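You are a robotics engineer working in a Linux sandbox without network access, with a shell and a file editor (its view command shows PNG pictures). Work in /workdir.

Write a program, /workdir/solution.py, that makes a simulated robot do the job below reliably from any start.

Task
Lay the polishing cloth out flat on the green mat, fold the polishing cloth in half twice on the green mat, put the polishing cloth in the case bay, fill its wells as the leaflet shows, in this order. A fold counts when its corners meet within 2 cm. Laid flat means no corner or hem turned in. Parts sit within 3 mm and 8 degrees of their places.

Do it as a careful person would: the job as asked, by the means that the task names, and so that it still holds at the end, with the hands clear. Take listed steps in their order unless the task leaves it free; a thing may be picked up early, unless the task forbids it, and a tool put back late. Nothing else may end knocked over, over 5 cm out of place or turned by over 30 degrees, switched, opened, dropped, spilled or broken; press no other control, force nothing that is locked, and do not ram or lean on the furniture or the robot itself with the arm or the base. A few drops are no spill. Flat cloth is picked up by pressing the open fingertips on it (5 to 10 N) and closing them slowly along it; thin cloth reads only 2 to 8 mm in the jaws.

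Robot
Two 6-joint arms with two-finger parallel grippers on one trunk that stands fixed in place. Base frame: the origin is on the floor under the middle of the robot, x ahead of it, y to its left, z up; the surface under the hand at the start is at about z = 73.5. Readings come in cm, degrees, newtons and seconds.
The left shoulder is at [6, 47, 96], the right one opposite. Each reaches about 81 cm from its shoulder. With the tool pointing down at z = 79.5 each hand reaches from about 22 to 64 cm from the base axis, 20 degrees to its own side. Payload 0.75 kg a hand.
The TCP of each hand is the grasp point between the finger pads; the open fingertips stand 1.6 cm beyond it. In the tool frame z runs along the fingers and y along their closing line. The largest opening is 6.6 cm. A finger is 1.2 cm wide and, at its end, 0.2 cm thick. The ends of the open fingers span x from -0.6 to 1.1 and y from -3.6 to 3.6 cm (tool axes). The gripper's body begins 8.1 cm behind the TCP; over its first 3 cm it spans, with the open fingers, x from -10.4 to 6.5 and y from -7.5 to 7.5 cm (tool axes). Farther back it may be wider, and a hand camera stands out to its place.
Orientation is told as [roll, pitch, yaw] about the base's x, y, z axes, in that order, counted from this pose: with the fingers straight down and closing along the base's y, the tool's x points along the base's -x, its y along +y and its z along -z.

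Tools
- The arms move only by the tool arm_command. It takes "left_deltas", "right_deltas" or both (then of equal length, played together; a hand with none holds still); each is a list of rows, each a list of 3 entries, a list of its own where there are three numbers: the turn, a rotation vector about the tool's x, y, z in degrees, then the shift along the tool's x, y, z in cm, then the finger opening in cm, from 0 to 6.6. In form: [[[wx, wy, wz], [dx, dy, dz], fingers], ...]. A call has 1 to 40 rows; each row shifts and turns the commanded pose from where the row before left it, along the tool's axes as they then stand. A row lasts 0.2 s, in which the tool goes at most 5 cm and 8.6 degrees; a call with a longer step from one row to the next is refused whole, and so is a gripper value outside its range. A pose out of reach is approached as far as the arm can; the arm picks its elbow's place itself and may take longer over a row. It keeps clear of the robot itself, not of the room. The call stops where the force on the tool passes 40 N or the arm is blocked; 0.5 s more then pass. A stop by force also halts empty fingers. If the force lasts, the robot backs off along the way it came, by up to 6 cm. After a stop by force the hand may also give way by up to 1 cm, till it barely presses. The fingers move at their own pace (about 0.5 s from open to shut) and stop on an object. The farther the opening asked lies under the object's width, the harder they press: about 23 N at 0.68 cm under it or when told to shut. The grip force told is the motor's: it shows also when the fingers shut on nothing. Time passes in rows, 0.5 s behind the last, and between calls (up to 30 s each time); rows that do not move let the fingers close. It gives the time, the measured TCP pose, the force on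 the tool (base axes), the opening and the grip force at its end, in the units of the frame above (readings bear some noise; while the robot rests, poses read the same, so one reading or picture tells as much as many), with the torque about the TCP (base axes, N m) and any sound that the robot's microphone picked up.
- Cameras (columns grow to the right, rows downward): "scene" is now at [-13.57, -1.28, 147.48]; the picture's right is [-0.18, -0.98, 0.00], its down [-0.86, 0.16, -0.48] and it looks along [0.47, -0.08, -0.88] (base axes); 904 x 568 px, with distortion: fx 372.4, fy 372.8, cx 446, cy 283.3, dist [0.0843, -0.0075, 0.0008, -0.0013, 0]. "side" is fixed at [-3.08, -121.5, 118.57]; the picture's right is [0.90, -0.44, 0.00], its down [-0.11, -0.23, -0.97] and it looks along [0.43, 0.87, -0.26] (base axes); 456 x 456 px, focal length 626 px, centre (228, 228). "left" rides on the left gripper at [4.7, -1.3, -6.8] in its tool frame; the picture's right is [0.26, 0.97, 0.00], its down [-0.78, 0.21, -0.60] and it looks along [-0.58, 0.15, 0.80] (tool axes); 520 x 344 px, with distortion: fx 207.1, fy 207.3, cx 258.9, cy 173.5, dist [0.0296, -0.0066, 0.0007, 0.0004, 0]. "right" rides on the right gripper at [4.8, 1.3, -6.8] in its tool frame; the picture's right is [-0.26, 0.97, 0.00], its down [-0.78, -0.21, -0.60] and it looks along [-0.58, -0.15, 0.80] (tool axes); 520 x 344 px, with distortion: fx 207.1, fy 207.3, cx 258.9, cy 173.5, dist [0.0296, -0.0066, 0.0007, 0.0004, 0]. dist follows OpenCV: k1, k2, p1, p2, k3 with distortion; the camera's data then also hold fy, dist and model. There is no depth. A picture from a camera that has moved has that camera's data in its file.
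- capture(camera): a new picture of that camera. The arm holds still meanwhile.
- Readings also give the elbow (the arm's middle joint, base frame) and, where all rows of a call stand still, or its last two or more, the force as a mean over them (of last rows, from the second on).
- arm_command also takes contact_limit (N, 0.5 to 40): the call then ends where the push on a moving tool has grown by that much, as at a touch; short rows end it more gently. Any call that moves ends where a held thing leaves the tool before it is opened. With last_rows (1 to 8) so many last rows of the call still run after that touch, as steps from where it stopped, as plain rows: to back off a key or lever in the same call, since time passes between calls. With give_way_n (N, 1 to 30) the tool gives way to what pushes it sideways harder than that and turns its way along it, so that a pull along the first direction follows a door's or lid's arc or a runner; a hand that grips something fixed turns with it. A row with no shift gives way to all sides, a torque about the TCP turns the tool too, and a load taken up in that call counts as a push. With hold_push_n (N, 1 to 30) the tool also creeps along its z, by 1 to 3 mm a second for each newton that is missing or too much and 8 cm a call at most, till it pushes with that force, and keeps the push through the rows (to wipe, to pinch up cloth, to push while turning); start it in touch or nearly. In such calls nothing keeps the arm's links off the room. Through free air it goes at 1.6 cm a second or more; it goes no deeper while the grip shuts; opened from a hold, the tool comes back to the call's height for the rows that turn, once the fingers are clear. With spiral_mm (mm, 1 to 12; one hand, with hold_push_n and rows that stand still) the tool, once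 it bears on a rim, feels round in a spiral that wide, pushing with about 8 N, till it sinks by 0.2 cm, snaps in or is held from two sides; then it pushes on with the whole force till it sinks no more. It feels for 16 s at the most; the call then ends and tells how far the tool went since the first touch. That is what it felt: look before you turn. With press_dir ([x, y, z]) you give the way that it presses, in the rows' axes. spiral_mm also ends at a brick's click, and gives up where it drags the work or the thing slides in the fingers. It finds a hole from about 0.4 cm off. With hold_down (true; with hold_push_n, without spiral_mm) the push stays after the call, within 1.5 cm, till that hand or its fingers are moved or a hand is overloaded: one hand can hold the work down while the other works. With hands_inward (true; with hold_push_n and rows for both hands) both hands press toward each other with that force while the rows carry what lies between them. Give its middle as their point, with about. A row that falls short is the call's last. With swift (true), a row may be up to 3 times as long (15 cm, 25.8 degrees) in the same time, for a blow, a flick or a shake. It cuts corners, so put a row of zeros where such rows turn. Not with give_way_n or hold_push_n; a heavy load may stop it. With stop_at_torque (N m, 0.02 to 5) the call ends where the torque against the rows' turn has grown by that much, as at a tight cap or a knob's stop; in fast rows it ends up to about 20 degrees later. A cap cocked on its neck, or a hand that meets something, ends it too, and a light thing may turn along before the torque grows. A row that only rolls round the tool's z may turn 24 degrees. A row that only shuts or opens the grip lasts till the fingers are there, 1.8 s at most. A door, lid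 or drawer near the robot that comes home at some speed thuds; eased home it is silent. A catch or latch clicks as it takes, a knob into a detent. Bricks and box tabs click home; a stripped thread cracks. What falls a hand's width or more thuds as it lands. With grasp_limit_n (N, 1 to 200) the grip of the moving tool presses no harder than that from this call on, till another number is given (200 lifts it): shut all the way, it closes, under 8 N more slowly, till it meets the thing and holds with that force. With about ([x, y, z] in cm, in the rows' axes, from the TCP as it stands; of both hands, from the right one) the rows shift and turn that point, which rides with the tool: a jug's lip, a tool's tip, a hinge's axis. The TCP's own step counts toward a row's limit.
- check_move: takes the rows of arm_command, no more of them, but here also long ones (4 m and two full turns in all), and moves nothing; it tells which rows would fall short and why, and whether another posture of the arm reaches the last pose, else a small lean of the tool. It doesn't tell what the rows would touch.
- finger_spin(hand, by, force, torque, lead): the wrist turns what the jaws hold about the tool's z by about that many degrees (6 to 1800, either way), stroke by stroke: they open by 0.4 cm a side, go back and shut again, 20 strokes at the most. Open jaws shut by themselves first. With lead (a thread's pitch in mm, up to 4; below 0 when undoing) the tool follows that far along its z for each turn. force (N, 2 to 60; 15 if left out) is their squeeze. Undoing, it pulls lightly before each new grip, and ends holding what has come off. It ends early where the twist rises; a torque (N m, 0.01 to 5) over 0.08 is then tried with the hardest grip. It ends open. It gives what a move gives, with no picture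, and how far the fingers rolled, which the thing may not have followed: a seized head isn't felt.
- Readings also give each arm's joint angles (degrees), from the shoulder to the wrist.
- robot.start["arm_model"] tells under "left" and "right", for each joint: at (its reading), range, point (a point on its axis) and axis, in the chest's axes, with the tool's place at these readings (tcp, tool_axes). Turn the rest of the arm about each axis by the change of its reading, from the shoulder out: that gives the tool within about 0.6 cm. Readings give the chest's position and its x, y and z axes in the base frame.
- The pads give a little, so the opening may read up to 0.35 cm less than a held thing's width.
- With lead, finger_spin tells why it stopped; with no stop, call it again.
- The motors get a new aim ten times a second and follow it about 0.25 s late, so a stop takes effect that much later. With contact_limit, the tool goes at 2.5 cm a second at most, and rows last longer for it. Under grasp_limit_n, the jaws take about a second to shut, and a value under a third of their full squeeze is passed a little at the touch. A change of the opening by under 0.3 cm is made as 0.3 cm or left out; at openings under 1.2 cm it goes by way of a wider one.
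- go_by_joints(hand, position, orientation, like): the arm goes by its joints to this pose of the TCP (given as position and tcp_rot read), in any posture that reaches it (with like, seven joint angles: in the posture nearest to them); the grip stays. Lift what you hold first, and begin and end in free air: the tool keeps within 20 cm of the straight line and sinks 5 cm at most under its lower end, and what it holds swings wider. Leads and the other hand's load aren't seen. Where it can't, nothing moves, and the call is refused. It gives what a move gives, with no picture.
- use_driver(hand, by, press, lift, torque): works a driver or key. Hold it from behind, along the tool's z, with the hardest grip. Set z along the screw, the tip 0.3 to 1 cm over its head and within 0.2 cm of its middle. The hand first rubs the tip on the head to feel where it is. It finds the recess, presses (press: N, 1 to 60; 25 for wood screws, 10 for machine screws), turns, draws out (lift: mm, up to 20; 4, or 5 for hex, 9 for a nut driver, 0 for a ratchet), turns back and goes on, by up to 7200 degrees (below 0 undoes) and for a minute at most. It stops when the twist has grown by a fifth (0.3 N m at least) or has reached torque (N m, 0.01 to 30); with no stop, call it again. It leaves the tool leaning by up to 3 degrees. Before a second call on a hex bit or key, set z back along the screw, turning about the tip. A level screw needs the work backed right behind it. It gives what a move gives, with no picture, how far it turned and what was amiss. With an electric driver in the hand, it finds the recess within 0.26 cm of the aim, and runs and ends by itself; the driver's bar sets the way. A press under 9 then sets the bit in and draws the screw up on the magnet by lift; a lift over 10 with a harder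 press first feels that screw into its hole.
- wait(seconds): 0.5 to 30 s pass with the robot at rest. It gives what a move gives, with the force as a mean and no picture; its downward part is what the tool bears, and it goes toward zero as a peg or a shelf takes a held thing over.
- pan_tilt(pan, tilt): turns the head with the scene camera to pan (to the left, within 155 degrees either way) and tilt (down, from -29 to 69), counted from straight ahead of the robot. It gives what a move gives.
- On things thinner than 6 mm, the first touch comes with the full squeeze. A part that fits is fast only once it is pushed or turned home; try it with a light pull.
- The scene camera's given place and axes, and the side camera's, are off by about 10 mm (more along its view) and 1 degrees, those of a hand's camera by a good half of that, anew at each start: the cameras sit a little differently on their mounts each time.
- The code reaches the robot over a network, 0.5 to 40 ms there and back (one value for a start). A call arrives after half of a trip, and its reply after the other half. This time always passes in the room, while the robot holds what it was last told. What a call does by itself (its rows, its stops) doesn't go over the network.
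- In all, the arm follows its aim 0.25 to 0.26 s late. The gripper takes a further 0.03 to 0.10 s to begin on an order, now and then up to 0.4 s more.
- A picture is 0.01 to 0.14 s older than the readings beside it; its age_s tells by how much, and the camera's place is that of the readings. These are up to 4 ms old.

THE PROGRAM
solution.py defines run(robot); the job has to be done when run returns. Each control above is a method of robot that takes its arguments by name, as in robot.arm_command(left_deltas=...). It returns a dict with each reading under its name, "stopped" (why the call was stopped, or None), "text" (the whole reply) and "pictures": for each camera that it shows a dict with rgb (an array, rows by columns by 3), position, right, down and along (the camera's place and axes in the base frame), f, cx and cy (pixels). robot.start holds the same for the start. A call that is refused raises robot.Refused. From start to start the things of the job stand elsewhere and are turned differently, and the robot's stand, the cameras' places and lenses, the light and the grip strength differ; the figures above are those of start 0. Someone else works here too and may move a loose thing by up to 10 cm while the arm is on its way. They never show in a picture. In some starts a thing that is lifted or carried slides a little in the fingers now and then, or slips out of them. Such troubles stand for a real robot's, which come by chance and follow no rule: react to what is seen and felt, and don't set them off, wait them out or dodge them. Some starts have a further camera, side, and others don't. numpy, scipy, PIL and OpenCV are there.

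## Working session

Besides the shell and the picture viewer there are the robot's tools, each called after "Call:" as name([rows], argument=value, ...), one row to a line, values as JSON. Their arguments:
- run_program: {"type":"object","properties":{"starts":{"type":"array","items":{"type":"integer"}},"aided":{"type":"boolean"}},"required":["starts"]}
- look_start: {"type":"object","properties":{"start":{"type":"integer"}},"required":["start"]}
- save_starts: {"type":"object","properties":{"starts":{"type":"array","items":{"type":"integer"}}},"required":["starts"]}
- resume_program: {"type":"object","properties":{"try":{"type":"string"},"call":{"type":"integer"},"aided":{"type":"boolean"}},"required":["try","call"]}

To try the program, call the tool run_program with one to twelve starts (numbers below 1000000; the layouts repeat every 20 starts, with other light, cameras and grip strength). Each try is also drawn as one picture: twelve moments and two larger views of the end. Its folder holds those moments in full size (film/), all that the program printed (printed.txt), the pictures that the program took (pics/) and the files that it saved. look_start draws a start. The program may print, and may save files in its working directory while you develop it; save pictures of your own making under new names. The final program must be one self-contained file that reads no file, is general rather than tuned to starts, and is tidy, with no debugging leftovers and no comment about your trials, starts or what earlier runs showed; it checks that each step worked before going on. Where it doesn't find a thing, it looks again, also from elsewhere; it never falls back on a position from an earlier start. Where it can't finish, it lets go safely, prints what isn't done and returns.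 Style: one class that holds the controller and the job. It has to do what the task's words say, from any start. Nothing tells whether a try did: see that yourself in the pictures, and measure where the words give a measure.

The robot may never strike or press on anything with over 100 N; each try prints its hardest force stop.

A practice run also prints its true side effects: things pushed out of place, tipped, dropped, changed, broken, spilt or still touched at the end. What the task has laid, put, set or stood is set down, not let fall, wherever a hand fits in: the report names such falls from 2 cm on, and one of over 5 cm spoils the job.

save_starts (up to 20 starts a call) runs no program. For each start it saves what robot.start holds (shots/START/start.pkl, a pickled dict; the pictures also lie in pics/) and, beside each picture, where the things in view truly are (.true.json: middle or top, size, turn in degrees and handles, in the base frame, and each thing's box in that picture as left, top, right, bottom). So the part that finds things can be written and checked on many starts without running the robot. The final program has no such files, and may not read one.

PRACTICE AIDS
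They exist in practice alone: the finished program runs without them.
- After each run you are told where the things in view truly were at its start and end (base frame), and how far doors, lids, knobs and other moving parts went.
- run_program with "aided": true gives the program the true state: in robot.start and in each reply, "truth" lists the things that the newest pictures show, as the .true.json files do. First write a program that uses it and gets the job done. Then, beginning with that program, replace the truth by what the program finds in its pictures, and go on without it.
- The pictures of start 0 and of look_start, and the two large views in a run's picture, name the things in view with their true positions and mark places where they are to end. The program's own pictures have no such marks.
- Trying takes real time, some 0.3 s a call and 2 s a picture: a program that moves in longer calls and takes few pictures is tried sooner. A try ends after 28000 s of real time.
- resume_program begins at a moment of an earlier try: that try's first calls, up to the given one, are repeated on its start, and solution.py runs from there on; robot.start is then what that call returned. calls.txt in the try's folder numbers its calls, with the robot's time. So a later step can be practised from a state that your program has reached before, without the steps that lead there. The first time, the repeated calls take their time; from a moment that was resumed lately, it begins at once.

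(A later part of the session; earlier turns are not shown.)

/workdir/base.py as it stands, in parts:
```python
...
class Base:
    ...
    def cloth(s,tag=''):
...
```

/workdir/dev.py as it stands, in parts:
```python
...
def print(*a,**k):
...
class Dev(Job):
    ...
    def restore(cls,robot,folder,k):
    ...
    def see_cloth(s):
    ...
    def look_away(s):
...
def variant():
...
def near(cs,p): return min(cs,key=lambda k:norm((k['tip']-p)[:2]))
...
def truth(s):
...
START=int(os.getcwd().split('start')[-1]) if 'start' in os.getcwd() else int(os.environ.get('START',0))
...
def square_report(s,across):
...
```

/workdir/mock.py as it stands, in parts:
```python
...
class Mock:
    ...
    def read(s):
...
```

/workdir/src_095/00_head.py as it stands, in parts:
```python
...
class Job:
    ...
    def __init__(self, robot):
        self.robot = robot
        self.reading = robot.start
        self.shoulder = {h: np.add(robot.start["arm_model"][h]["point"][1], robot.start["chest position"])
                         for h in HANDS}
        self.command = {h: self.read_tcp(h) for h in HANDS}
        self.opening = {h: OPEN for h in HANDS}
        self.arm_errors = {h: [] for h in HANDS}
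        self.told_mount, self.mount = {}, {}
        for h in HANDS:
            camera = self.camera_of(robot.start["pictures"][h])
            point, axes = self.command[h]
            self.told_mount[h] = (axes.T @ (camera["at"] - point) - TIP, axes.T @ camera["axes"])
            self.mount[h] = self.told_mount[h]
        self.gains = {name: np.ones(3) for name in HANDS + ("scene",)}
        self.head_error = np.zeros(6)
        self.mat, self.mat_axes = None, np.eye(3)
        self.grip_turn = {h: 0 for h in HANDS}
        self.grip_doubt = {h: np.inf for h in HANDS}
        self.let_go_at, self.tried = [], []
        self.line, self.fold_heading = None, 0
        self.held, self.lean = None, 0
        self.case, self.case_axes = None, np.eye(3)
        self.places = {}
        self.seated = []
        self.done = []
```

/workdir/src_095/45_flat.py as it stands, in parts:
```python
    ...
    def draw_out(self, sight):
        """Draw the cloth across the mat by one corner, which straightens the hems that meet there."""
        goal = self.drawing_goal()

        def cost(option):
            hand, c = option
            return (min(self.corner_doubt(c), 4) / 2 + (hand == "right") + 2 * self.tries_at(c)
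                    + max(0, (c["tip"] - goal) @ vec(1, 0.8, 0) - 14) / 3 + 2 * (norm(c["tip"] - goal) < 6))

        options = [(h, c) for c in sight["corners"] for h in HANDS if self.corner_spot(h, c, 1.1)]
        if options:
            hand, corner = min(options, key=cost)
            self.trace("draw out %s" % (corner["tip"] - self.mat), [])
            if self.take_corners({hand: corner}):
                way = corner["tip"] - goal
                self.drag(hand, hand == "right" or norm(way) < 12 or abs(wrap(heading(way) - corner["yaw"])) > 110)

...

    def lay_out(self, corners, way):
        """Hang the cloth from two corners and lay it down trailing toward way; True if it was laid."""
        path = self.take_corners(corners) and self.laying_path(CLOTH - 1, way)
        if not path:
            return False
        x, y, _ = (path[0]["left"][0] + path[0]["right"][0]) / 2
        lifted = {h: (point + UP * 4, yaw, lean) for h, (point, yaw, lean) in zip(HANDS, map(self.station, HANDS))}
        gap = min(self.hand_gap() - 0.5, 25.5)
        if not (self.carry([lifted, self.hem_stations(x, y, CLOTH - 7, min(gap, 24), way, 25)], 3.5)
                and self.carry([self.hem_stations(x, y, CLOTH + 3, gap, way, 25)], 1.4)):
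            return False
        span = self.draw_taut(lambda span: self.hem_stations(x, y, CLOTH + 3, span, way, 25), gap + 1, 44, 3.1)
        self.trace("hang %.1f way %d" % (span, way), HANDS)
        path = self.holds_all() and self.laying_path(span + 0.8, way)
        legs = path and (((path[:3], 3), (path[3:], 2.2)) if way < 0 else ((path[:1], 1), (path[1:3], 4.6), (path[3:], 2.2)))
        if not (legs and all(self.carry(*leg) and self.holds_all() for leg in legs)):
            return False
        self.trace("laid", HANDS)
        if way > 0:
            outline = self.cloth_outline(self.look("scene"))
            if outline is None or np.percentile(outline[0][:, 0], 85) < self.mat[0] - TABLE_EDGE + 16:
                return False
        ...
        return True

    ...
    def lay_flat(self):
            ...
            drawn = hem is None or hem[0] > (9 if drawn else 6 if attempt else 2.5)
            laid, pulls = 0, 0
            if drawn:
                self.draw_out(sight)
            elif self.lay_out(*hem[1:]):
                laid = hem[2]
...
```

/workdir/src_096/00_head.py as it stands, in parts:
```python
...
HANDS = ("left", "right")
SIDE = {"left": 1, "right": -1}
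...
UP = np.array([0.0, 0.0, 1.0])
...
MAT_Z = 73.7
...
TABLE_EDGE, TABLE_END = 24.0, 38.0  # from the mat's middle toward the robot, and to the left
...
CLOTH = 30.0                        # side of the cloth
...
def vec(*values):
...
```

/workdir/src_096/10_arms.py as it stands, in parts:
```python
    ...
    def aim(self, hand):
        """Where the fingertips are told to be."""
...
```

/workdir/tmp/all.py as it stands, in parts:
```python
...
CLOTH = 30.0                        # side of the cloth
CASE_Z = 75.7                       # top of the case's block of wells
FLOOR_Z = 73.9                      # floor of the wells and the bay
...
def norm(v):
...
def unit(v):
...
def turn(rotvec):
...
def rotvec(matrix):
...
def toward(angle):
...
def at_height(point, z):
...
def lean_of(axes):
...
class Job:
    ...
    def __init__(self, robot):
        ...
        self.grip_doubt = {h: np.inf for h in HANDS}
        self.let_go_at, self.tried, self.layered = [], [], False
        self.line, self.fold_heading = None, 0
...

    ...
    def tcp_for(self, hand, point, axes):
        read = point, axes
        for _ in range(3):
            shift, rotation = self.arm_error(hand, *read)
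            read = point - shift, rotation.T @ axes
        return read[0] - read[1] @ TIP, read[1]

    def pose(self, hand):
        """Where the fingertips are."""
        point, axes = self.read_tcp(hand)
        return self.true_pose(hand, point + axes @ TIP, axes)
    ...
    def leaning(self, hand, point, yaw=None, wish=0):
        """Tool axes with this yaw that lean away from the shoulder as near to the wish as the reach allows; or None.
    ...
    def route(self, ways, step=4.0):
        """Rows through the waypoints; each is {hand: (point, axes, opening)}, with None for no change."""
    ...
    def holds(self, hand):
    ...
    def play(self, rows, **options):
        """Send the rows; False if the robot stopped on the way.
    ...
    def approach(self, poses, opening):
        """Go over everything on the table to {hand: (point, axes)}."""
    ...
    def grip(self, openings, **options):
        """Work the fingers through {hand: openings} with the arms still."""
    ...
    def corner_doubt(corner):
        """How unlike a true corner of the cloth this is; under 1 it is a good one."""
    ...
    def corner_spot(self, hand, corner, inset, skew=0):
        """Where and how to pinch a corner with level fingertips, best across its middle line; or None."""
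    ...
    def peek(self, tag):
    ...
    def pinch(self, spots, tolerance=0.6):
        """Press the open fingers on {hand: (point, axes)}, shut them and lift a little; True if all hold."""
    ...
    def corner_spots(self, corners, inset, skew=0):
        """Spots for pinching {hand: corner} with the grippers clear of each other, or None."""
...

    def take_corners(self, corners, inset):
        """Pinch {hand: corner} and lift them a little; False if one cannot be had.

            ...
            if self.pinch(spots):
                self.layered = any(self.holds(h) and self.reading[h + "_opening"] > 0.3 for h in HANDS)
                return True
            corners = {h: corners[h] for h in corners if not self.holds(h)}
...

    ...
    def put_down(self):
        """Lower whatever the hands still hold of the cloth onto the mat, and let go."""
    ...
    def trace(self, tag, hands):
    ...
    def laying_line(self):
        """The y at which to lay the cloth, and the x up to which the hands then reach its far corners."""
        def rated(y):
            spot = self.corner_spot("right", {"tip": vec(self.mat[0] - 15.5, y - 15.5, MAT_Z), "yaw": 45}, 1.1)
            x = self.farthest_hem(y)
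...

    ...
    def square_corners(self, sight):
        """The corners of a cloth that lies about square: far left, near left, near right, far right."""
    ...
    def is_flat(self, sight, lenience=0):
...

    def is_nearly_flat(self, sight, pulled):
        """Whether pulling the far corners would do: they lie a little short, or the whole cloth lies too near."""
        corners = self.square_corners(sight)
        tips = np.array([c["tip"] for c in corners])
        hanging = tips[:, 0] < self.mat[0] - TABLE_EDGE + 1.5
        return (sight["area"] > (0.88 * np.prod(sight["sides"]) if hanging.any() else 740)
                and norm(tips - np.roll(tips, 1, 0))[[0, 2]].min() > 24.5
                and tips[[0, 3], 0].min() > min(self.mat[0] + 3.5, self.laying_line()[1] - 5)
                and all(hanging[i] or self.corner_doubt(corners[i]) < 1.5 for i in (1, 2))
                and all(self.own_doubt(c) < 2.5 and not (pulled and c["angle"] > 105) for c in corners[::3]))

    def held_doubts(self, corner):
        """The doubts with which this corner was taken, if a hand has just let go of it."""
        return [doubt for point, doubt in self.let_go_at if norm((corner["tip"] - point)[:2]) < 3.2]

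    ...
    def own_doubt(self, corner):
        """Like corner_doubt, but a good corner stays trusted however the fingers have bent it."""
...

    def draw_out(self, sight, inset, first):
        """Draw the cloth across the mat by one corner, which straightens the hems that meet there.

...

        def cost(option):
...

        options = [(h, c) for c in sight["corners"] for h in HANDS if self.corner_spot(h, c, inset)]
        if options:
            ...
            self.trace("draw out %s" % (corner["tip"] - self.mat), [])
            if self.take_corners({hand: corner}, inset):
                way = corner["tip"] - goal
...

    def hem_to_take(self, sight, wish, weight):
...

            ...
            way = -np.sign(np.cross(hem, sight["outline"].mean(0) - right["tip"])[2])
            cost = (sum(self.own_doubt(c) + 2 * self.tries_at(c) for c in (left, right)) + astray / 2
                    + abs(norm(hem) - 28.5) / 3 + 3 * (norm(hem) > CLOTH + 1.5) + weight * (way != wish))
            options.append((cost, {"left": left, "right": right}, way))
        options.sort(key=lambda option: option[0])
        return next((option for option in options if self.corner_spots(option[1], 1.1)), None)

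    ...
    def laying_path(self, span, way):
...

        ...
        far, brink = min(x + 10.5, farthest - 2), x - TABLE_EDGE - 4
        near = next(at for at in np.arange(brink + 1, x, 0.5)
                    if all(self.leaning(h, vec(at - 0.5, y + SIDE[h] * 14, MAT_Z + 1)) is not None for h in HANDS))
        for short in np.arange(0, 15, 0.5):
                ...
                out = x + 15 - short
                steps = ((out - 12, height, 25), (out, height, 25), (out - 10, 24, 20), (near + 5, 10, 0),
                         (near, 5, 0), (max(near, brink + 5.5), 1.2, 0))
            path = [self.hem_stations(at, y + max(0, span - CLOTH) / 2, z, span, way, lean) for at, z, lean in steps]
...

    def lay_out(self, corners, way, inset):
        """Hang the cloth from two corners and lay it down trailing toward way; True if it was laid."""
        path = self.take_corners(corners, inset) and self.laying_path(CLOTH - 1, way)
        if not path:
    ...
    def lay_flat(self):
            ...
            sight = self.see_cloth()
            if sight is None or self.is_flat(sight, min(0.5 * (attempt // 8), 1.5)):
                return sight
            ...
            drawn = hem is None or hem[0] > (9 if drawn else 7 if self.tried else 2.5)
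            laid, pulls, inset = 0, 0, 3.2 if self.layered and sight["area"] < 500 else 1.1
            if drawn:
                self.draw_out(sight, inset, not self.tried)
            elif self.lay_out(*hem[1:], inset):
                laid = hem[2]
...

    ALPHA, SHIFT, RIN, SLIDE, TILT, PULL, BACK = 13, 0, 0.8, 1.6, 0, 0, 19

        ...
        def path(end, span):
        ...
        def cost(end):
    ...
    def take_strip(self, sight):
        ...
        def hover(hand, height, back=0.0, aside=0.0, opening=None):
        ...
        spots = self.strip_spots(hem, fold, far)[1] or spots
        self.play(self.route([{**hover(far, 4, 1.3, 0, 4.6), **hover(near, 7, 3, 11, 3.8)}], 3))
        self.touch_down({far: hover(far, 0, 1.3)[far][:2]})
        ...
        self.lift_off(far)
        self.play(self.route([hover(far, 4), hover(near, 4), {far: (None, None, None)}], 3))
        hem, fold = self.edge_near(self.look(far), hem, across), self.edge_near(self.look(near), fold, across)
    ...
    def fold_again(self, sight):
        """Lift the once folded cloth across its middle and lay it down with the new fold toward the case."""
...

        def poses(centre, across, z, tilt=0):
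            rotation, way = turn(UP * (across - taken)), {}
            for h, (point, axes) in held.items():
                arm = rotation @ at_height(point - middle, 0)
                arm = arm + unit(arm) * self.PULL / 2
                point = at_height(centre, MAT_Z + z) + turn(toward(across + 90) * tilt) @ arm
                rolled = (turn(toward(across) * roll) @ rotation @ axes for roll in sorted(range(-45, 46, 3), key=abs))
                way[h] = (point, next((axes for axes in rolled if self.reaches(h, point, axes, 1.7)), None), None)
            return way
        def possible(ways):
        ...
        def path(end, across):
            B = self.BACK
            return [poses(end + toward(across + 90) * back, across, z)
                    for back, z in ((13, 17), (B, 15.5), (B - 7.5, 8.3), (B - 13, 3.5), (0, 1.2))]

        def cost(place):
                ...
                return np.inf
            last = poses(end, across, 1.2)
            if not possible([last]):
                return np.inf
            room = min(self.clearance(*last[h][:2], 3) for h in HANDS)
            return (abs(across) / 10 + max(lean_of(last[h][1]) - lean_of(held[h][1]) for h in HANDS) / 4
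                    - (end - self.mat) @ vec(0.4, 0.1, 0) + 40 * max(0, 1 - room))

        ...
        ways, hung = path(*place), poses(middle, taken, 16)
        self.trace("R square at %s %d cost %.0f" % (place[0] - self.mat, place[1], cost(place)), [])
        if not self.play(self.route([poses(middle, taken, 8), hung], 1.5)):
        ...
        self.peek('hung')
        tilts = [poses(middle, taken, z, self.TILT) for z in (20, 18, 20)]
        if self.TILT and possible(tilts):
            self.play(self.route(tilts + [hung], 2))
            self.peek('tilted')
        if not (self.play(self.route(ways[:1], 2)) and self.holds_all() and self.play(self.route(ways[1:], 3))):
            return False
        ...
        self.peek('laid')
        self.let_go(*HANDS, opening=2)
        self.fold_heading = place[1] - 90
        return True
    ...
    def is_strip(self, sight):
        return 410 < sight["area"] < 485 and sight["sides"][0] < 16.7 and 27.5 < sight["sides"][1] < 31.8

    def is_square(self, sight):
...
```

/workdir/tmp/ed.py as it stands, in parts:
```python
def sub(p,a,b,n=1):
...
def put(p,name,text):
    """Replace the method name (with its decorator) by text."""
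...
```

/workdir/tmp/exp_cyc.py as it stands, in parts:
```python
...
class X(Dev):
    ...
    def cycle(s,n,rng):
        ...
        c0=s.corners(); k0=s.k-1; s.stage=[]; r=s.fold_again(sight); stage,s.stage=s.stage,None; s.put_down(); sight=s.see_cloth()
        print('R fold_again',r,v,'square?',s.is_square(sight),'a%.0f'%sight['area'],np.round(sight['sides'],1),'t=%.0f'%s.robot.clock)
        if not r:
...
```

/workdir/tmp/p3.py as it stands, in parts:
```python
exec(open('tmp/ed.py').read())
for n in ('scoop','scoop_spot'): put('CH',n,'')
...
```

```bash
cd /workdir && cat tmp/t4.py; ls runs/096_start463 | head -50; cat runs/096_start463/printed.txt | head; ls runs/096_start463/film; grep -il "someone" runs/*/*.txt | head; nproc; free -g
```

```text
# hem choice after the first drag, against the truth
import sys; sys.path.insert(0,'/workdir')
from dev import *
from builtins import print
class R: start=pickle.load(open('/workdir/shots/0/start.pkl','rb')); Refused=Exception
ims=[]
for d in sorted(glob.glob('runs/0[89]*')):
    try:
        log=open(d+'/log.txt').read()
        if 'SNAP 1 see' not in log or 'dragged' not in log.split('SNAP 1 see')[0] or 'head [' not in log: continue
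        s=Dev.restore(R,d[5:],1)
    except Exception as e: continue
    s.line=None; s.layered=False; s.trace=lambda *a:None; s.tried=getattr(s,'tried',[])
    tag,cam,_,_,c,_=pickle.load(open(f'{d}/snap_01.pkl','rb')); cam['rgb']=cam['rgb'].astype(np.float32); s.look=lambda n:cam; s.park=lambda:None
    if c is None: continue
    try:
        sight=Job.see_cloth(s); hem=s.hem_to_take(sight,-1,2)
    except Exception as e: print(d,'err',e); continue
    def which(p): e=norm((c-p)[:,:2]); return '%d(%.1f)'%(e.argmin(),e.min())
    k3=near(sight['corners'],c[3])
    print(d[5:],'L%d'%(int(d.split('start')[1])%20),hem and (round(float(hem[0]),1),[which(k['tip']) for k in hem[1].values()],int(hem[2])),'| c3 seen off %.1f doubt %.1f d23 %.1f'%(norm((k3['tip']-c[3])[:2]),s.corner_doubt(k3),norm(c[2]-c[3])),'area %.0f'%sight['area'])
calls.txt
cyc_0.pkl
film
film.png
log.txt
pic_0a.pkl
pic_0b.pkl
pic_0c.pkl
pic_0o.pkl
pic_0r.pkl
pics
printed.txt
snap_00.pkl
snap_01.pkl
snap_02.pkl
snap_03.pkl
snap_04.pkl
snap_05.pkl
snap_06.pkl
snap_07.pkl
snap_08.pkl
snap_09.pkl
solution.py
state_00.pkl
state_01.pkl
state_02.pkl
state_03.pkl
state_04.pkl
state_05.pkl
state_06.pkl
state_07.pkl
state_08.pkl
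state_09.pkl
top_00.png
top_01.png
top_02.png
top_03.png
top_04.png
top_05.png
top_06.png
top_07.png
top_08.png
top_09.png
00_0s.png
01_25s.png
02_50s.png
03_80s.png
04_119s.png
05_152s.png
06_215s.png
07_252s.png
08_331s.png
09_393s.png
10_424s.png
11_428s.png
2
               total        used        free      shared  buff/cache   available
Mem:               3           0           3           0           0           3
Swap:              0           0           0
```

```bash
cd /workdir && cat tmp/exp_gather.py; cat mock.py
```

```text
import sys; sys.path.insert(0,'/workdir')
from dev import *
from dev import print
import traceback
class X(Dev):
    def rep(s,tag):
        c=truth(s); d=(c-c.mean(0))@turn(UP*s.diag)
        print('R',tag,'radial',d[:,0].round(1),'lateral',d[:,1].round(1),'z',(c[:,2]-MAT_Z).round(1),'mean',(c.mean(0)-s.mat)[:2].round(1),'SPREAD %.2f'%norm(c[:,None]-c[None]).max(),'t=%.0f'%s.robot.clock)
    def fan(s,hand,sight,way):
        closed=s.box_corner(sight,way+180)['tip']; tip=max(sight['box'],key=lambda p:p@toward(way)); out=unit(at_height(tip-closed,0))
        tip=closed+out*((sight['outline']-closed)@out).max(); s.diag=heading(out)
        spot=s.corner_spot(hand,dict(tip=tip,yaw=heading(-out)),1.2)
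        s.approach({hand:(spot[0]+UP*6,spot[1])},OPEN)
        cam=s.look_placed(hand); save_pic(s,cam,'f%d'%s.k); o=s.cloth_outline(cam,tip); pts=o[0][o[1]]
        u,v=(pts-tip)@out,(pts-tip)@np.cross(UP,out); keep=abs(v)<6; u,v=u[keep],v[keep]; top=u.max()
        w=[(v[u>top-d].min(),v[u>top-d].max()) for d in (1,1.5,2,3)]
        print('R widths',[round(b-a-2*d,1) for (a,b),d in zip(w,(1,1.5,2,3))],'lean',lean_of(spot[1]).round())
        lo,hi=w[2]
        return dict(tip=tip+out*top+np.cross(UP,out)*(lo+hi)/2,yaw=heading(-out)),hi-lo-4
    def gather(s,hand,sight,way,inset,lift,drag):
        corner,fan=s.fan(hand,sight,way); s.rep('before')
        spot=s.corner_spot(hand,corner,inset); op=float(np.clip(fan+2*inset+2,4.6,6.6))
        s.approach({hand:(spot[0]+UP*4,spot[1])},op)
        ok=s.pinch({hand:spot}); s.rep('pinched %s op %.2f'%(ok,s.reading[hand+'_opening']))
        out=-toward(corner['yaw'])
        s.play(s.route([{hand:(spot[0]+UP*z+out*x,spot[1],None)} for x,z in ((-lift/3,lift),(drag-1,2),(drag,0.5))],1.5))
        s.rep('laid'); s.let_go(hand,opening=2.5); s.rep('free')
def run(robot):
    s=X.restore(robot,'096_start480',5); s.k=0
    try:
        way=s.fold_heading+135
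        for inset,lift,drag in ((1.3,2.6,1),(1.3,8,2),(1.3,2.6,0)):
            sight=s.see_cloth(); print('R variant',inset,lift,drag)
            s.gather('left',sight,way,inset,lift,drag)
        sight=s.see_cloth(); s.fan('left',sight,way)
    except Exception: print(traceback.format_exc())
    finally: s.look_away()
"""Smoke-test robot: ideal arms, pictures made from saved scene snapshots. usage: Mock(run, state, [snap indices]); job = mock_job(...)"""
import pickle,os,numpy as np,cv2
import dev
from dev import *
from builtins import print
class Refused(Exception): pass
class Mock:
    Refused=Refused
    def __init__(s,run,snaps,job):
        s.snaps=[pickle.load(open(f'/workdir/runs/{run}/snap_{k:02d}.pkl','rb')) for k in snaps]; s.i=0; s.job=job
        s.start=pickle.load(open('/workdir/shots/0/start.pkl','rb')); s.cmd={h:job.read_tcp(h) for h in HANDS}; s.op={h:OPEN for h in HANDS}; s.t=0; s.n=0
        s.hand={h:job.camera_of(s.start['pictures'][h]) for h in HANDS}; s.held={h:0.2 for h in HANDS}
    def read(s):
        s.n+=1; r={'clock':round(s.t,1),'stopped':None,'text':'','pictures':{}}
        if s.n>4000: raise RuntimeError('endless')
        for h in HANDS:
            p,R=s.cmd[h]; tip=s.job.true_pose(h,p+R@TIP,R)[0]; d=max(0,MAT_Z+0.1-tip[2]); p=p+UP*d
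            o=HANDS[h=='left']; gap=s.cmd[h][0]-s.cmd[o][0]
            if s.op[h]==0==s.op[o] and norm(gap)>28: p=p-unit(gap)*(norm(gap)-28)/2
            r[h+'_position']=p.tolist(); r[h+'_tcp_rot']=rpy(R).tolist(); r[h+'_ft_force']=[0,0,round(12*d,1)]; r[h+'_opening']=max(s.op[h],s.held[h]); r[h+'_grip_force']=0; r[h+'_joint angles']=[0]*7
        return r
    def arm_command(s,**k):
        for h in HANDS:
            rows=k.get(h+'_deltas',[]); assert len(rows)<=40
            for w,d,o in rows:
                assert norm(np.array(d))<=5.001 and norm(np.array(w))<=8.6 and 0<=o<=6.6,(w,d,o)
                p,R=s.cmd[h]; s.cmd[h]=(p+R@d,R@turn(w))
                if s.op[h]==0 and o>0 and (h=='right' or s.op['right']>0): s.i=min(s.i+1,len(s.snaps)-1)
                s.op[h]=o
        s.t+=1; return s.read()
    def check_move(s,**k): return dict(s.read(),text='all rows reach')
    def pan_tilt(s,**k): return s.read()
    def wait(s,**k): return s.read()
    def capture(s,camera):
        tag,cam,mat,_,c,t=s.snaps[s.i]; J=s.job
        if camera=='scene': k=dict(cam); k=dict(k,at=k['at']-J.head_error[:3],axes=turn(-J.head_error[3:])@k['axes']); rgb=cam['rgb']
        elif camera=='side': raise Refused()
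        else:
            r=s.read(); p=np.array(r[camera+'_position']); R=s.cmd[camera][1]; tip=p+R@TIP; k=dict(s.hand[camera],name=camera)
            true=J.mounted(k,J.true_pose(camera,tip,R)); y,x=np.mgrid[:344,:520]
            P=J.on_plane(true,np.c_[x.ravel(),y.ravel()],73.8); rgb=J.sample(cam['rgb'].astype(np.float32),J.project(cam,P).reshape(344,520,2))
            o,A=J.told_mount[camera]; k=dict(k,at=tip+R@o,axes=R@A)
        L=k['lens']; r=s.read(); r['truth']=[t,{'name':'green mat','top':J.mat.tolist()}] if t else []
        if t and c is not None: r['truth'][0]=dict(t,own_corners=c.tolist())
        r['pictures']={camera:dict(rgb=rgb/J.gains[camera],position=k['at'],right=k['axes'][:,0],down=k['axes'][:,1],along=k['axes'][:,2],f=L[0,0],fy=L[1,1],cx=L[0,2],cy=L[1,2],dist=k['dist'])}
        return r
def mock_job(run,snaps):
    class R: start=pickle.load(open('/workdir/shots/0/start.pkl','rb')); Refused=Refused
    fresh=Dev(R); s=Dev.restore(R,run,snaps[0]); s.__dict__=dict(fresh.__dict__,**s.__dict__); s.let_go_at=[]; s.k=0
    s.robot=Spy(Mock(run,snaps,s)); s.setup=lambda:None
    os.makedirs('/workdir/tmp/mock',exist_ok=True); os.chdir('/workdir/tmp/mock'); os.system('rm -f /workdir/tmp/mock/*'); return s
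if __name__=='__main__':
    import sys
    run,snaps=sys.argv[1],[int(k) for k in sys.argv[2].split(',')]
    s=mock_job(run,snaps); ns={}; exec(open('/workdir/solution.py').read(),ns); ns['Dev']=lambda robot:s; ns['run'](None)
    log=open('log.txt').read(); print(s.robot.n,'calls;',len(log.splitlines()),'lines'); print(log[log.index('Traceback'):][-900:] if 'Traceback' in log else 'no traceback')
```

```bash
cd /workdir && cat > tmp/e1.py <<'EOF'
exec(open('tmp/ed.py').read())
# laying B
sub('FL','''        near = next(at for at in np.arange(brink + 1, x, 0.5)
                    if all(self.leaning(h, vec(at - 0.5, y + SIDE[h] * 14, MAT_Z + 1)) is not None for h in HANDS))''',
'''        near = next(at for at in np.arange(brink + 6.5, x, 0.5)
                    if all(self.leaning(h, vec(at - 0.5, y + SIDE[h] * 14, MAT_Z + 1)) is not None for h in HANDS))''')
sub('FL','''(out - 10, 24, 20), (near + 5, 10, 0),
                         (near, 5, 0), (max(near, brink + 5.5), 1.2, 0))''','''(out - 10, 24, 20), (near + 8, 10, 0),
                         (near + 2, 4, 0), (near, 1.2, 0))''')
sub('FL','''+ astray / 2
                    + abs(norm(hem) - 28.5) / 3 + 3 * (norm(hem) > CLOTH + 1.5) + weight * (way != wish))''',
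'''+ astray / 3
                    + max((28.5 - norm(hem)) / 4, min((norm(hem) - 29.5) * 1.2, 5), 0) + weight * (way != wish)
                    + 0.7 * (not self.held_doubts(left) + self.held_doubts(right)))''')
put('FL','is_nearly_flat','''
    def is_nearly_flat(self, sight, pulled):
        """Whether pulling the far corners would do: they lie a little short, or the whole cloth lies too near."""
        corners = self.square_corners(sight)
        tips = np.array([c["tip"] for c in corners])
        hanging = tips[:, 0] < self.mat[0] - TABLE_EDGE + 1.5
        if hanging.any() and sight["area"] > max(600, 0.88 * np.prod(sight["sides"])):
            return True
        return (sight["area"] > (0.88 * np.prod(sight["sides"]) if hanging.any() else 740)
                and norm(tips - np.roll(tips, 1, 0))[[0, 2]].min() > 24.5
                and tips[[0, 3], 0].min() > min(self.mat[0] + 3.5, self.laying_line()[1] - 5)
                and all(hanging[i] or self.corner_doubt(corners[i]) < 1.5 for i in (1, 2))
                and all(self.own_doubt(c) < 2.5 and not (pulled and c["angle"] > 105) for c in corners[::3]))
''')
sub('FL','''self.is_flat(sight, min(0.5 * (attempt // 8), 1.5))''','''self.is_flat(sight, min(0.5 * (attempt // 8 + max(0, pulls - 1)), 1.5))''')
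sub('FL','''            laid, pulls, inset = 0, 0, 3.2 if self.layered and sight["area"] < 500 else 1.1
            if drawn:
                self.draw_out(sight, inset, not self.tried)
            elif self.lay_out(*hem[1:], inset):''','''            laid, pulls = 0, 0
            if drawn:
                self.draw_out(sight, not self.tried)
            elif self.lay_out(*hem[1:]):''')
sub('FL','def draw_out(self, sight, inset, first):','def draw_out(self, sight, first):')
sub('FL','if self.corner_spot(h, c, inset)]','if self.corner_spot(h, c, INSET)]')
sub('FL','if self.take_corners({hand: corner}, inset):','if self.take_corners({hand: corner}):')
sub('FL','def lay_out(self, corners, way, inset):','def lay_out(self, corners, way):')
sub('FL','path = self.take_corners(corners, inset) and','path = self.take_corners(corners) and')
sub('FL','self.corner_spots(option[1], 1.1)','self.corner_spots(option[1], INSET)')
sub('FL','"yaw": 45}, 1.1)','"yaw": 45}, INSET)')
sub('CH','def take_corners(self, corners, inset):','def take_corners(self, corners, inset=INSET):')
sub('CH','''                self.layered = any(self.holds(h) and self.reading[h + "_opening"] > 0.3 for h in HANDS)\n''','')
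sub('H','self.let_go_at, self.tried, self.layered = [], [], False','self.let_go_at, self.tried = [], []')
sub('H','CASE_Z = 75.7 ','INSET = 1.1                         # how far from its tip a corner is pinched\nCASE_Z = 75.7 ')
# fold 1
sub('FO','''        for _ in range(3):
            empty = {h: spots[h] for h in HANDS if not self.holds(h)}
            self.approach({h: (point + UP * 4, axes) for h, (point, axes) in empty.items()}, 4.8)
            if self.pinch(empty):
                break
        else:
            return False
''','''        self.approach({h: (point + UP * 4, axes) for h, (point, axes) in spots.items()}, self.OP1)
        if not self.pinch(spots):
            return False
''')
sub('FO','ALPHA, SHIFT, RIN, SLIDE, TILT, PULL, BACK = 13, 0, 0.8, 1.6, 0, 0, 19','ALPHA, SHIFT, RIN, SLIDE, BACK, ROLL, OP1, OP2 = 13, 0, 0.8, 1.6, 18, 0, 4.8, 4.3')
sub('FO','hover(far, 4, 1.3, 0, 4.6), **hover(near, 7, 3, 11, 3.8)}','hover(far, 4, 1.3, 0, 4.6), **hover(near, 7, 3, 11, self.OP2)}')
sub('FO','[hover(far, 4), hover(near, 4),','[hover(far, 4, opening=self.OP2), hover(near, 4),')
sub('FO','''        def poses(centre, across, z, tilt=0):
            rotation, way = turn(UP * (across - taken)), {}
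            for h, (point, axes) in held.items():
                arm = rotation @ at_height(point - middle, 0)
                arm = arm + unit(arm) * self.PULL / 2
                point = at_height(centre, MAT_Z + z) + turn(toward(across + 90) * tilt) @ arm
                rolled = (turn(toward(across) * roll) @ rotation @ axes for roll in sorted(range(-45, 46, 3), key=abs))
''','''        def poses(centre, across, z, wish=0):
            rotation, way = turn(UP * (across - taken)), {}
            for h, (point, axes) in held.items():
                point = at_height(centre, MAT_Z + z) + rotation @ at_height(point - middle, 0)
                rolls = sorted(range(-45, 46, 3), key=lambda roll: abs(roll - wish))
                rolled = (turn(toward(across) * roll) @ rotation @ axes for roll in rolls)
''')
sub('FO','''            return [poses(end + toward(across + 90) * back, across, z)
                    for back, z in ((13, 17), (B, 15.5), (B - 7.5, 8.3), (B - 13, 3.5), (0, 1.2))]''',
'''            return [poses(end + toward(across + 90) * back, across, z, self.ROLL * share)
                    for back, z, share in ((13, 17, 0), (B, 15.5, 0), (B - 7.5, 8.3, 0.5), (B - 13, 3.5, 1), (0, 1.4, 1))]''')
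sub('FO','''            last = poses(end, across, 1.2)
''','''            last = poses(end, across, 1.4, self.ROLL)
''')
sub('FO','''            return (abs(across) / 10 + max(lean_of(last[h][1]) - lean_of(held[h][1]) for h in HANDS) / 4
''','''            rolls = [rotvec(last[h][1] @ (turn(UP * (across - taken)) @ held[h][1]).T) @ toward(across) for h in HANDS]
            self.rolls = rolls
            return (abs(across) / 10 + (self.ROLL - min(rolls)) / 4
''')
sub('FO','''        self.trace("R square at %s %d cost %.0f" % (place[0] - self.mat, place[1], cost(place)), [])''','''        self.trace("R square at %s %d cost %.0f rolls %s" % (place[0] - self.mat, place[1], cost(place), np.round(self.rolls)), [])''')
sub('FO','''        tilts = [poses(middle, taken, z, self.TILT) for z in (20, 18, 20)]
        if self.TILT and possible(tilts):
            self.play(self.route(tilts + [hung], 2))
            self.peek('tilted')
''','')
sub('FO','''        self.let_go(*HANDS, opening=2)
        self.fold_heading''','''        self.let_go(*HANDS, opening=2, back=2.5)
        self.fold_heading''')
put('CH','let_go','''
    def let_go(self, *hands, opening=5.5, back=0):
        """Open the fingers, draw them back along themselves and lift them off the cloth."""
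        self.let_go_at = [(self.pose(h)[0], self.grip_doubt[h]) for h in hands if self.holds(h)]
        self.grip({h: np.minimum([2, 4, 5.5, 5.5], opening) for h in hands})
        aims = {h: self.aim(h) for h in hands}
        self.play(self.route([{h: (point - axes[:, 2] * back + UP * z, axes, None) for h, (point, axes) in aims.items()}
                              for z in (0, 6 - back)], 1.7))
''')
sub('J','''410 < sight["area"] < 485 and sight["sides"][0] < 16.7 and 27.5 < sight["sides"][1] < 31.8''','''410 < sight["area"] < 464 and sight["sides"][0] < 16.3 and 28.5 < sight["sides"][1] < 31.2''')
EOF
python3 tmp/e1.py && python3 tmp/t4.py 2>&1 | cut -c1-120
```

```text
080_start200 L0 (1.6, ['3(0.2)', '2(1.1)'], -1) | c3 seen off 0.2 doubt 0.4 d23 29.2 area 352
080_start201 L1 (2.4, ['3(0.3)', '2(1.3)'], -1) | c3 seen off 0.3 doubt 0.6 d23 28.6 area 361
080_start202 L2 (1.2, ['3(0.8)', '2(0.4)'], -1) | c3 seen off 0.8 doubt 0.1 d23 28.9 area 435
080_start206 L6 None | c3 seen off 4.9 doubt 1.0 d23 7.5 area 242
080_start207 L7 (3.1, ['3(0.4)', '2(1.6)'], -1) | c3 seen off 0.4 doubt 0.6 d23 26.2 area 274
080_start208 L8 (1.7, ['3(0.2)', '2(0.6)'], -1) | c3 seen off 0.2 doubt 0.2 d23 28.7 area 347
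080_start209 L9 (1.4, ['3(0.8)', '2(0.7)'], -1) | c3 seen off 0.8 doubt 0.3 d23 29.4 area 437
080_start211 L11 (2.2, ['3(0.4)', '2(0.2)'], -1) | c3 seen off 0.4 doubt 0.2 d23 27.1 area 309
081_start240 L0 (1.6, ['3(0.3)', '2(0.8)'], -1) | c3 seen off 0.3 doubt 0.5 d23 29.0 area 343
081_start286 L6 (2.2, ['3(0.4)', '2(0.4)'], -1) | c3 seen off 0.4 doubt 0.3 d23 28.6 area 307
081_start328 L8 (1.6, ['3(0.5)', '2(1.1)'], -1) | c3 seen off 0.5 doubt 0.1 d23 28.7 area 310
081_start370 L10 (3.0, ['3(0.3)', '2(0.6)'], -1) | c3 seen off 0.3 doubt 0.6 d23 27.8 area 330
093_start400 L0 (1.9, ['3(0.3)', '2(1.3)'], -1) | c3 seen off 0.3 doubt 0.4 d23 28.3 area 341
093_start402 L2 (1.3, ['3(0.8)', '2(0.5)'], -1) | c3 seen off 0.8 doubt 0.4 d23 29.2 area 433
093_start404 L4 (3.0, ['3(0.4)', '2(0.9)'], -1) | c3 seen off 0.4 doubt 0.3 d23 27.7 area 324
093_start406 L6 (2.3, ['3(0.3)', '2(0.3)'], -1) | c3 seen off 0.3 doubt 0.3 d23 28.5 area 298
093_start408 L8 (1.7, ['3(0.3)', '2(0.3)'], -1) | c3 seen off 0.3 doubt 0.3 d23 28.5 area 357
093_start414 L14 (3.2, ['3(0.6)', '2(1.1)'], -1) | c3 seen off 0.6 doubt 0.4 d23 26.4 area 317
093_start421 L1 (2.0, ['3(0.3)', '2(1.1)'], -1) | c3 seen off 0.3 doubt 0.5 d23 29.0 area 358
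093_start423 L3 (4.1, ['0(0.1)', '3(7.2)'], -1) | c3 seen off 0.1 doubt 1.6 d23 25.4 area 309
093_start425 L5 (3.4, ['3(4.3)', '2(0.9)'], -1) | c3 seen off 4.3 doubt 0.8 d23 27.2 area 397
093_start427 L7 (3.1, ['3(0.3)', '2(0.8)'], -1) | c3 seen off 0.3 doubt 0.6 d23 26.4 area 262
093_start430 L10 (3.1, ['3(0.3)', '2(1.0)'], -1) | c3 seen off 0.3 doubt 0.5 d23 27.6 area 341
093_start438 L18 (2.4, ['3(0.4)', '2(0.6)'], -1) | c3 seen off 0.4 doubt 0.4 d23 28.6 area 297
095_start440 L0 (1.5, ['3(0.5)', '2(0.8)'], -1) | c3 seen off 0.5 doubt 0.4 d23 29.1 area 330
095_start441 L1 (1.9, ['3(0.5)', '2(1.0)'], -1) | c3 seen off 0.5 doubt 0.5 d23 29.1 area 368
095_start442 L2 (1.2, ['3(0.9)', '2(0.6)'], -1) | c3 seen off 0.9 doubt 0.2 d23 29.3 area 433
095_start443 L3 (5.1, ['3(0.5)', '2(0.7)'], -1) | c3 seen off 0.5 doubt 1.1 d23 26.6 area 322
095_start444 L4 (2.8, ['3(0.5)', '2(1.0)'], -1) | c3 seen off 0.5 doubt 0.1 d23 27.7 area 310
095_start445 L5 (3.1, ['3(4.4)', '2(1.0)'], -1) | c3 seen off 4.4 doubt 0.6 d23 27.2 area 393
095_start447 L7 (2.9, ['3(0.2)', '2(0.2)'], -1) | c3 seen off 0.2 doubt 0.7 d23 26.4 area 251
095_start448 L8 (1.6, ['3(0.3)', '2(1.1)'], -1) | c3 seen off 0.3 doubt 0.2 d23 29.0 area 295
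095_start449 L9 (1.2, ['3(0.6)', '2(0.8)'], -1) | c3 seen off 0.6 doubt 0.2 d23 29.1 area 446
095_start452 L12 (2.6, ['3(0.2)', '2(1.3)'], -1) | c3 seen off 0.2 doubt 0.5 d23 28.4 area 284
095_start454 L14 (3.4, ['3(0.6)', '2(0.6)'], -1) | c3 seen off 0.6 doubt 0.4 d23 26.2 area 312
095_start458 L18 (2.8, ['3(0.3)', '2(0.7)'], -1) | c3 seen off 0.3 doubt 0.6 d23 28.0 area 282
096_start461 L1 (1.8, ['3(0.4)', '2(1.1)'], -1) | c3 seen off 0.4 doubt 0.5 d23 28.7 area 380
096_start463 L3 (5.3, ['3(7.1)', '2(0.9)'], -1) | c3 seen off 0.1 doubt 1.4 d23 25.7 area 314
096_start464 L4 (2.9, ['3(0.6)', '2(0.6)'], -1) | c3 seen off 0.6 doubt 0.4 d23 27.9 area 314
096_start465 L5 (2.4, ['3(4.9)', '2(1.6)'], -1) | c3 seen off 4.9 doubt 0.6 d23 26.7 area 440
096_start467 L7 (3.4, ['3(0.3)', '2(1.2)'], -1) | c3 seen off 0.3 doubt 0.9 d23 27.6 area 252
096_start474 L14 (3.5, ['3(0.4)', '2(0.7)'], -1) | c3 seen off 0.4 doubt 0.4 d23 26.0 area 319
096_start480 L0 (1.8, ['3(0.4)', '2(1.0)'], -1) | c3 seen off 0.4 doubt 0.7 d23 29.3 area 341
096_start482 L2 (1.2, ['3(0.5)', '2(1.1)'], -1) | c3 seen off 0.5 doubt 0.1 d23 29.2 area 420
096_start488 L8 (1.9, ['3(0.3)', '2(0.8)'], -1) | c3 seen off 0.3 doubt 0.3 d23 28.0 area 345
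096_start491 L11 (1.6, ['3(0.3)', '2(1.1)'], -1) | c3 seen off 0.3 doubt 0.1 d23 28.4 area 319
096_start496 L16 (2.4, ['3(0.2)', '2(0.3)'], -1) | c3 seen off 0.2 doubt 0.4 d23 28.7 area 293
096_start499 L19 (1.4, ['3(0.2)', '2(1.1)'], -1) | c3 seen off 0.2 doubt 0.3 d23 29.1 area 372
```

```bash
cd /workdir && cat vw.py; python3 vw.py 6 093_start423:0,1,2 096_start463:0,1,2 095_start445:0,1,2 096_start465:0,1,2; grep -E "area|SNAP" runs/096_start463/log.txt | head -6 | cut -c1-330;  grep -E "area|SNAP" runs/093_start423/log.txt | head -4 | cut -c1-330
```

```text
# python3 vw.py cols RUN... : close-ups and mat-centred top views (all but the first) in one sheet
import sys,glob,cv2,numpy as np
cols=int(sys.argv[1]); ims=[]; S=220
for r in sys.argv[2:]:
    r,*k=r.split(':')
    for d in sorted(glob.glob(f'runs/{r}*')):
        tops=sorted(glob.glob(d+'/top_*.png')); cus=sorted(glob.glob(d+'/cu_*.png'))
        if k and k[0]: tops=[tops[int(i)] for i in k[0].split(',') if -len(tops)<=int(i)<len(tops)]
        if len(k)>1: cus=[cus[int(i)] for i in k[1].split(',') if i and int(i)<len(cus)]
        for f in tops:
            im=cv2.resize(cv2.imread(f)[25:375,193:543],(S,S),interpolation=cv2.INTER_AREA); cv2.putText(im,d[5:8]+'/'+d.split('start')[1]+' '+f[-6:-4],(3,14),0,.45,(0,255,255)); ims.append(im)
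        ims+=[cv2.resize(cv2.imread(f),(S,S),interpolation=cv2.INTER_AREA) for f in cus]
ims+=[ims[0]*0]*(-len(ims)%cols); cv2.imwrite('tmp/m.png',np.vstack([np.hstack(ims[i:i+cols]) for i in range(0,len(ims),cols)]))
[17] SNAP 0 see t=25.4 [[4.8, 27.7, 1.3], [-1.1, 21.6, -0.1], [-3.6, 7.7, 0.9], [9.5, 22.4, -0.1]] top 78.5 open 0.23
    area 213 sides 15.3 22.1 over 11.0 | [12.4 17.1] y-179 a87 b0.4 r4,17 d0.6 | [-1.7 29.9] y-67 a94 b0.6 r5,5 d1.6 | [-3.3  7.8] y30 a71 b0.5 r5,5 d1.8 | [ 6.7 28.8] y-136 a80 b0.7 r6,4 d2.2
[17] flat? area 213 hems [22.1 13.5 22.2 15.6] angles [90. 94. 71. 90.] blunt [4.  0.6 0.5 4. ] over 11.0 t=25.4
[37] SNAP 1 see t=50.1 [[-8.0, 24.7, -0.1], [-2.3, 16.5, 0.1], [-10.9, -10.9, 2.1], [4.0, 10.0, 0.1]] top 78.5 open 0.39
    area 315 sides 16.2 34.6 over 5.7 | [-8.2 24.4] y-69 a87 b0.3 r8,12 d0.0 | [ 2.7 17.8] y-164 a109 b0.3 r10,9 d0.9 | [ 4.  10.1] y-131 a103 b0.2 r4,5 d1.3 | [6.4 3.3] y172 a111 b0.5 r6,8 d1.5
[37] flat? area 315 hems [34.6 13.5 34.8 16. ] angles [90. 87. 20. 90.] blunt [4.  0.3 1.3 4. ] over 5.7 t=50.1
[17] SNAP 0 see t=25.5 [[4.8, 27.7, 1.3], [-1.1, 21.6, -0.1], [-3.6, 7.7, 0.9], [9.5, 22.4, -0.1]] top 78.5 open 0.23
    area 214 sides 15.2 22.1 over 11.0 | [12.5 17.1] y-179 a88 b0.4 r4,16 d0.7 | [-3.1  7.9] y30 a76 b0.3 r5,5 d1.1 | [-1.6 29.9] y-67 a93 b0.7 r5,6 d1.6 | [ 6.8 28.8] y-134 a82 b0.6 r6,4 d1.9
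[17] flat? area 214 hems [22.1 13.5 22.1 15.4] doubts [11.4  1.6  1.1 11.4] over 11.0/8.5 t=25.5
[36] SNAP 1 see t=50.0 [[-7.4, 23.4, -0.1], [-2.8, 15.2, 0.1], [-12.3, -12.1, 1.9], [2.9, 8.2, 0.1]] top 78.8 open 0.38
```

View /workdir/tmp/m.png

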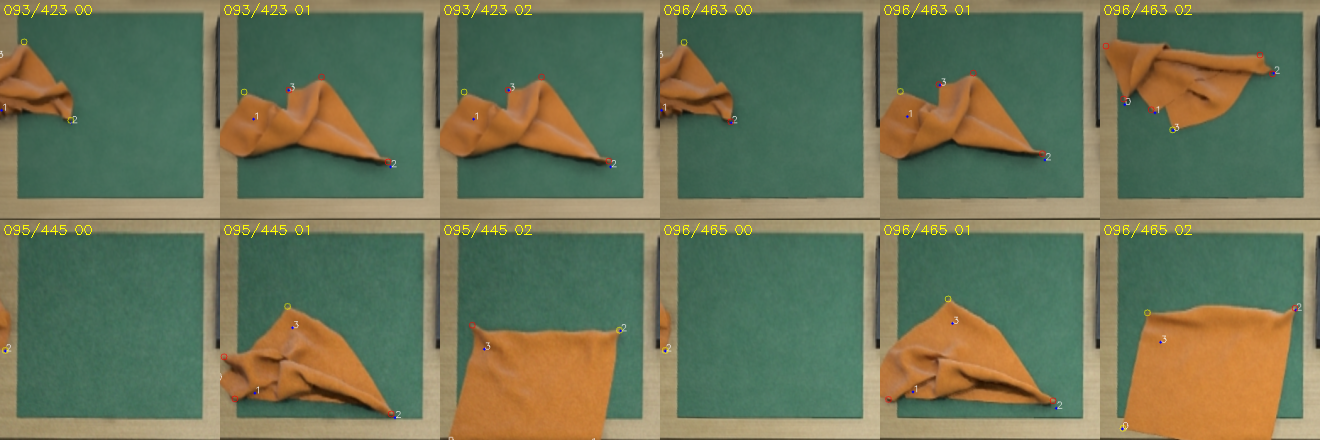

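```bash
cd /workdir && cat > tmp/e1.py <<'EOF'
exec(open('tmp/ed.py').read())
sub('FL','astray / 3','astray / 4')
sub('FL','(28.5 - norm(hem)) / 4','(28.5 - norm(hem)) / 3')
sub('FL','0.7 * (not self.held','1.5 * (not self.held')
EOF
python3 tmp/e1.py && python3 tmp/t4.py 2>&1 | cut -c1-120 | grep -v "'3([01]\..)', '2(" ; cat > tmp/exp_f2.py <<'EOF'
import sys; sys.path.insert(0,'/workdir')
from dev import *
from dev import print
import traceback
VAR=[dict(ROLL=0),dict(ROLL=33),dict(SHIFT=0.75,OP2=2.9),dict(SHIFT=0.75,OP2=5.8)]
PT={427:('093_start427',5),391:('087_start391',5),442:('095_start442',4),491:('096_start491',5),499:('096_start499',4)}
class X(Dev):
    def peek(s,tag):
        if tag in ('hung','laid'):
            c=truth(s); d=(c-c.mean(0))@turn(UP*s.across); print('R',tag,'along',d[:,0].round(1),'out',d[:,1].round(1),'z',(c[:,2]-MAT_Z).round(1),[s.reading[h+'_opening'] for h in HANDS])
def run(robot):
    s=X.restore(robot,*PT[START]); s.k=0; s.across=0
    v=VAR[variant()%len(VAR)]; s.__dict__.update(v); print('R variant',v)
    try:
        sight=s.see_cloth(); r=s.fold_again(sight); s.put_down(); sight=s.see_cloth()
        print('R fold_again',r,'square?',s.is_square(sight),'a%.0f'%sight['area'],np.round(sight['sides'],1)); square_report(s,s.across)
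    except Exception: print(traceback.format_exc())
    finally: s.look_away()
EOF
cp tmp/exp_f2.py solution.py; rm -f tmp/var_*; grep -h "SNAP 4" runs/095_start442/log.txt runs/096_start499/log.txt | cut -c1-40; grep -h "SNAP 5" runs/096_start491/log.txt | cut -c1-40
```

```text
080_start206 L6 None | c3 seen off 4.9 doubt 1.0 d23 7.5 area 242
093_start423 L3 (4.9, ['0(0.1)', '3(7.2)'], -1) | c3 seen off 0.1 doubt 1.6 d23 25.4 area 309
093_start425 L5 (3.1, ['3(4.3)', '2(0.9)'], -1) | c3 seen off 4.3 doubt 0.8 d23 27.2 area 397
095_start445 L5 (2.8, ['3(4.4)', '2(1.0)'], -1) | c3 seen off 4.4 doubt 0.6 d23 27.2 area 393
096_start465 L5 (2.2, ['3(4.9)', '2(1.6)'], -1) | c3 seen off 4.9 doubt 0.6 d23 26.7 area 440
[123] SNAP 4 see t=162.9 [[-1.2, 12.9, 0
[133] SNAP 4 see t=173.9 [[-3.5, 17.9, 0
[143] SNAP 5 see t=186.4 [[-3.9, 11.8, 0
```

Call:
resume_program(try="093_start427", call=143, aided=true)

```text
start 427: the program ran to its end; ended at 246 s after 50 calls; force stops 0; side effects: none; picture: runs/098_start427/film.png
truly, at the start (base frame, cm): polishing cloth middle [44.8, 22.6, 75.2], its own corners [[48.9, 28.4, 74.7], [41.8, 24.7, 73.6], [36.3, 14.6, 73.8], [55.6, 21.6, 73.6]], 25% lying open; green mat top [51.0, -4.0, 73.7], turned -90.0 degrees; case bay top [56.5, -35.0, 73.9], turned -90.0 degrees; lens spray middle [33.5, -46.0, 77.9], turned -143.0 degrees; dust blower middle [41.6, -35.1, 77.9], turned -109.0 degrees; swab tube middle [30.6, -26.1, 77.3], turned -20.0 degrees; dusting brush middle [32.9, -50.8, 77.1], turned 14.0 degrees; grease pot middle [36.7, -27.6, 75.3], turned 53.0 degrees; colour filter middle [40.0, -41.1, 75.1], turned -78.0 degrees; colour filter middle [34.5, -39.5, 75.1], turned -114.0 degrees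; optics care case middle [56.5, -40.0, 74.7], turned -90.0 degrees; narrow copper plate middle [37.0, -59.5, 74.9], turned -90.0 degrees; wide copper plate middle [37.0, -64.5, 74.9], turned -90.0 degrees; plate rest middle [37.0, -68.5, 74.1], turned 0.0 degrees; wide copper plate middle [37.0, -71.3, 74.9], turned -90.0 degrees; lower cell frame middle [47.0, -70.0, 74.1], turned -90.0 degrees
truly, at the end (base frame, cm): polishing cloth middle [41.4, -1.0, 75.0], its own corners [[39.6, 6.5, 73.8], [38.7, -0.5, 73.8], [50.8, 4.8, 73.8], [52.1, 4.8, 73.8]], 29% lying open; green mat top [51.0, -4.0, 73.7], turned -90.0 degrees; case bay top [56.5, -35.0, 73.9], turned -90.0 degrees; lens spray middle [33.5, -46.0, 77.9], turned -143.0 degrees; dust blower middle [41.6, -35.1, 77.9], turned -109.0 degrees; swab tube middle [30.6, -26.1, 77.3], turned -20.0 degrees; dusting brush middle [32.9, -50.8, 77.1], turned 14.0 degrees; grease pot middle [36.7, -27.6, 75.3], turned 53.0 degrees; colour filter middle [40.0, -41.1, 75.1], turned -78.0 degrees; colour filter middle [34.5, -39.5, 75.1], turned -114.0 degrees; narrow copper plate middle [37.0, -59.5, 74.9], turned -90.0 degrees; wide copper plate middle [37.0, -64.5, 74.9], turned -90.0 degrees; plate rest middle [37.0, -68.5, 74.1], turned 0.0 degrees; wide copper plate middle [37.0, -71.3, 74.9], turned -90.0 degrees; optics care case middle [56.5, -40.0, 74.7], turned -90.0 degrees; narrow copper plate middle [37.0, -76.7, 74.9], turned -90.0 degrees
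```

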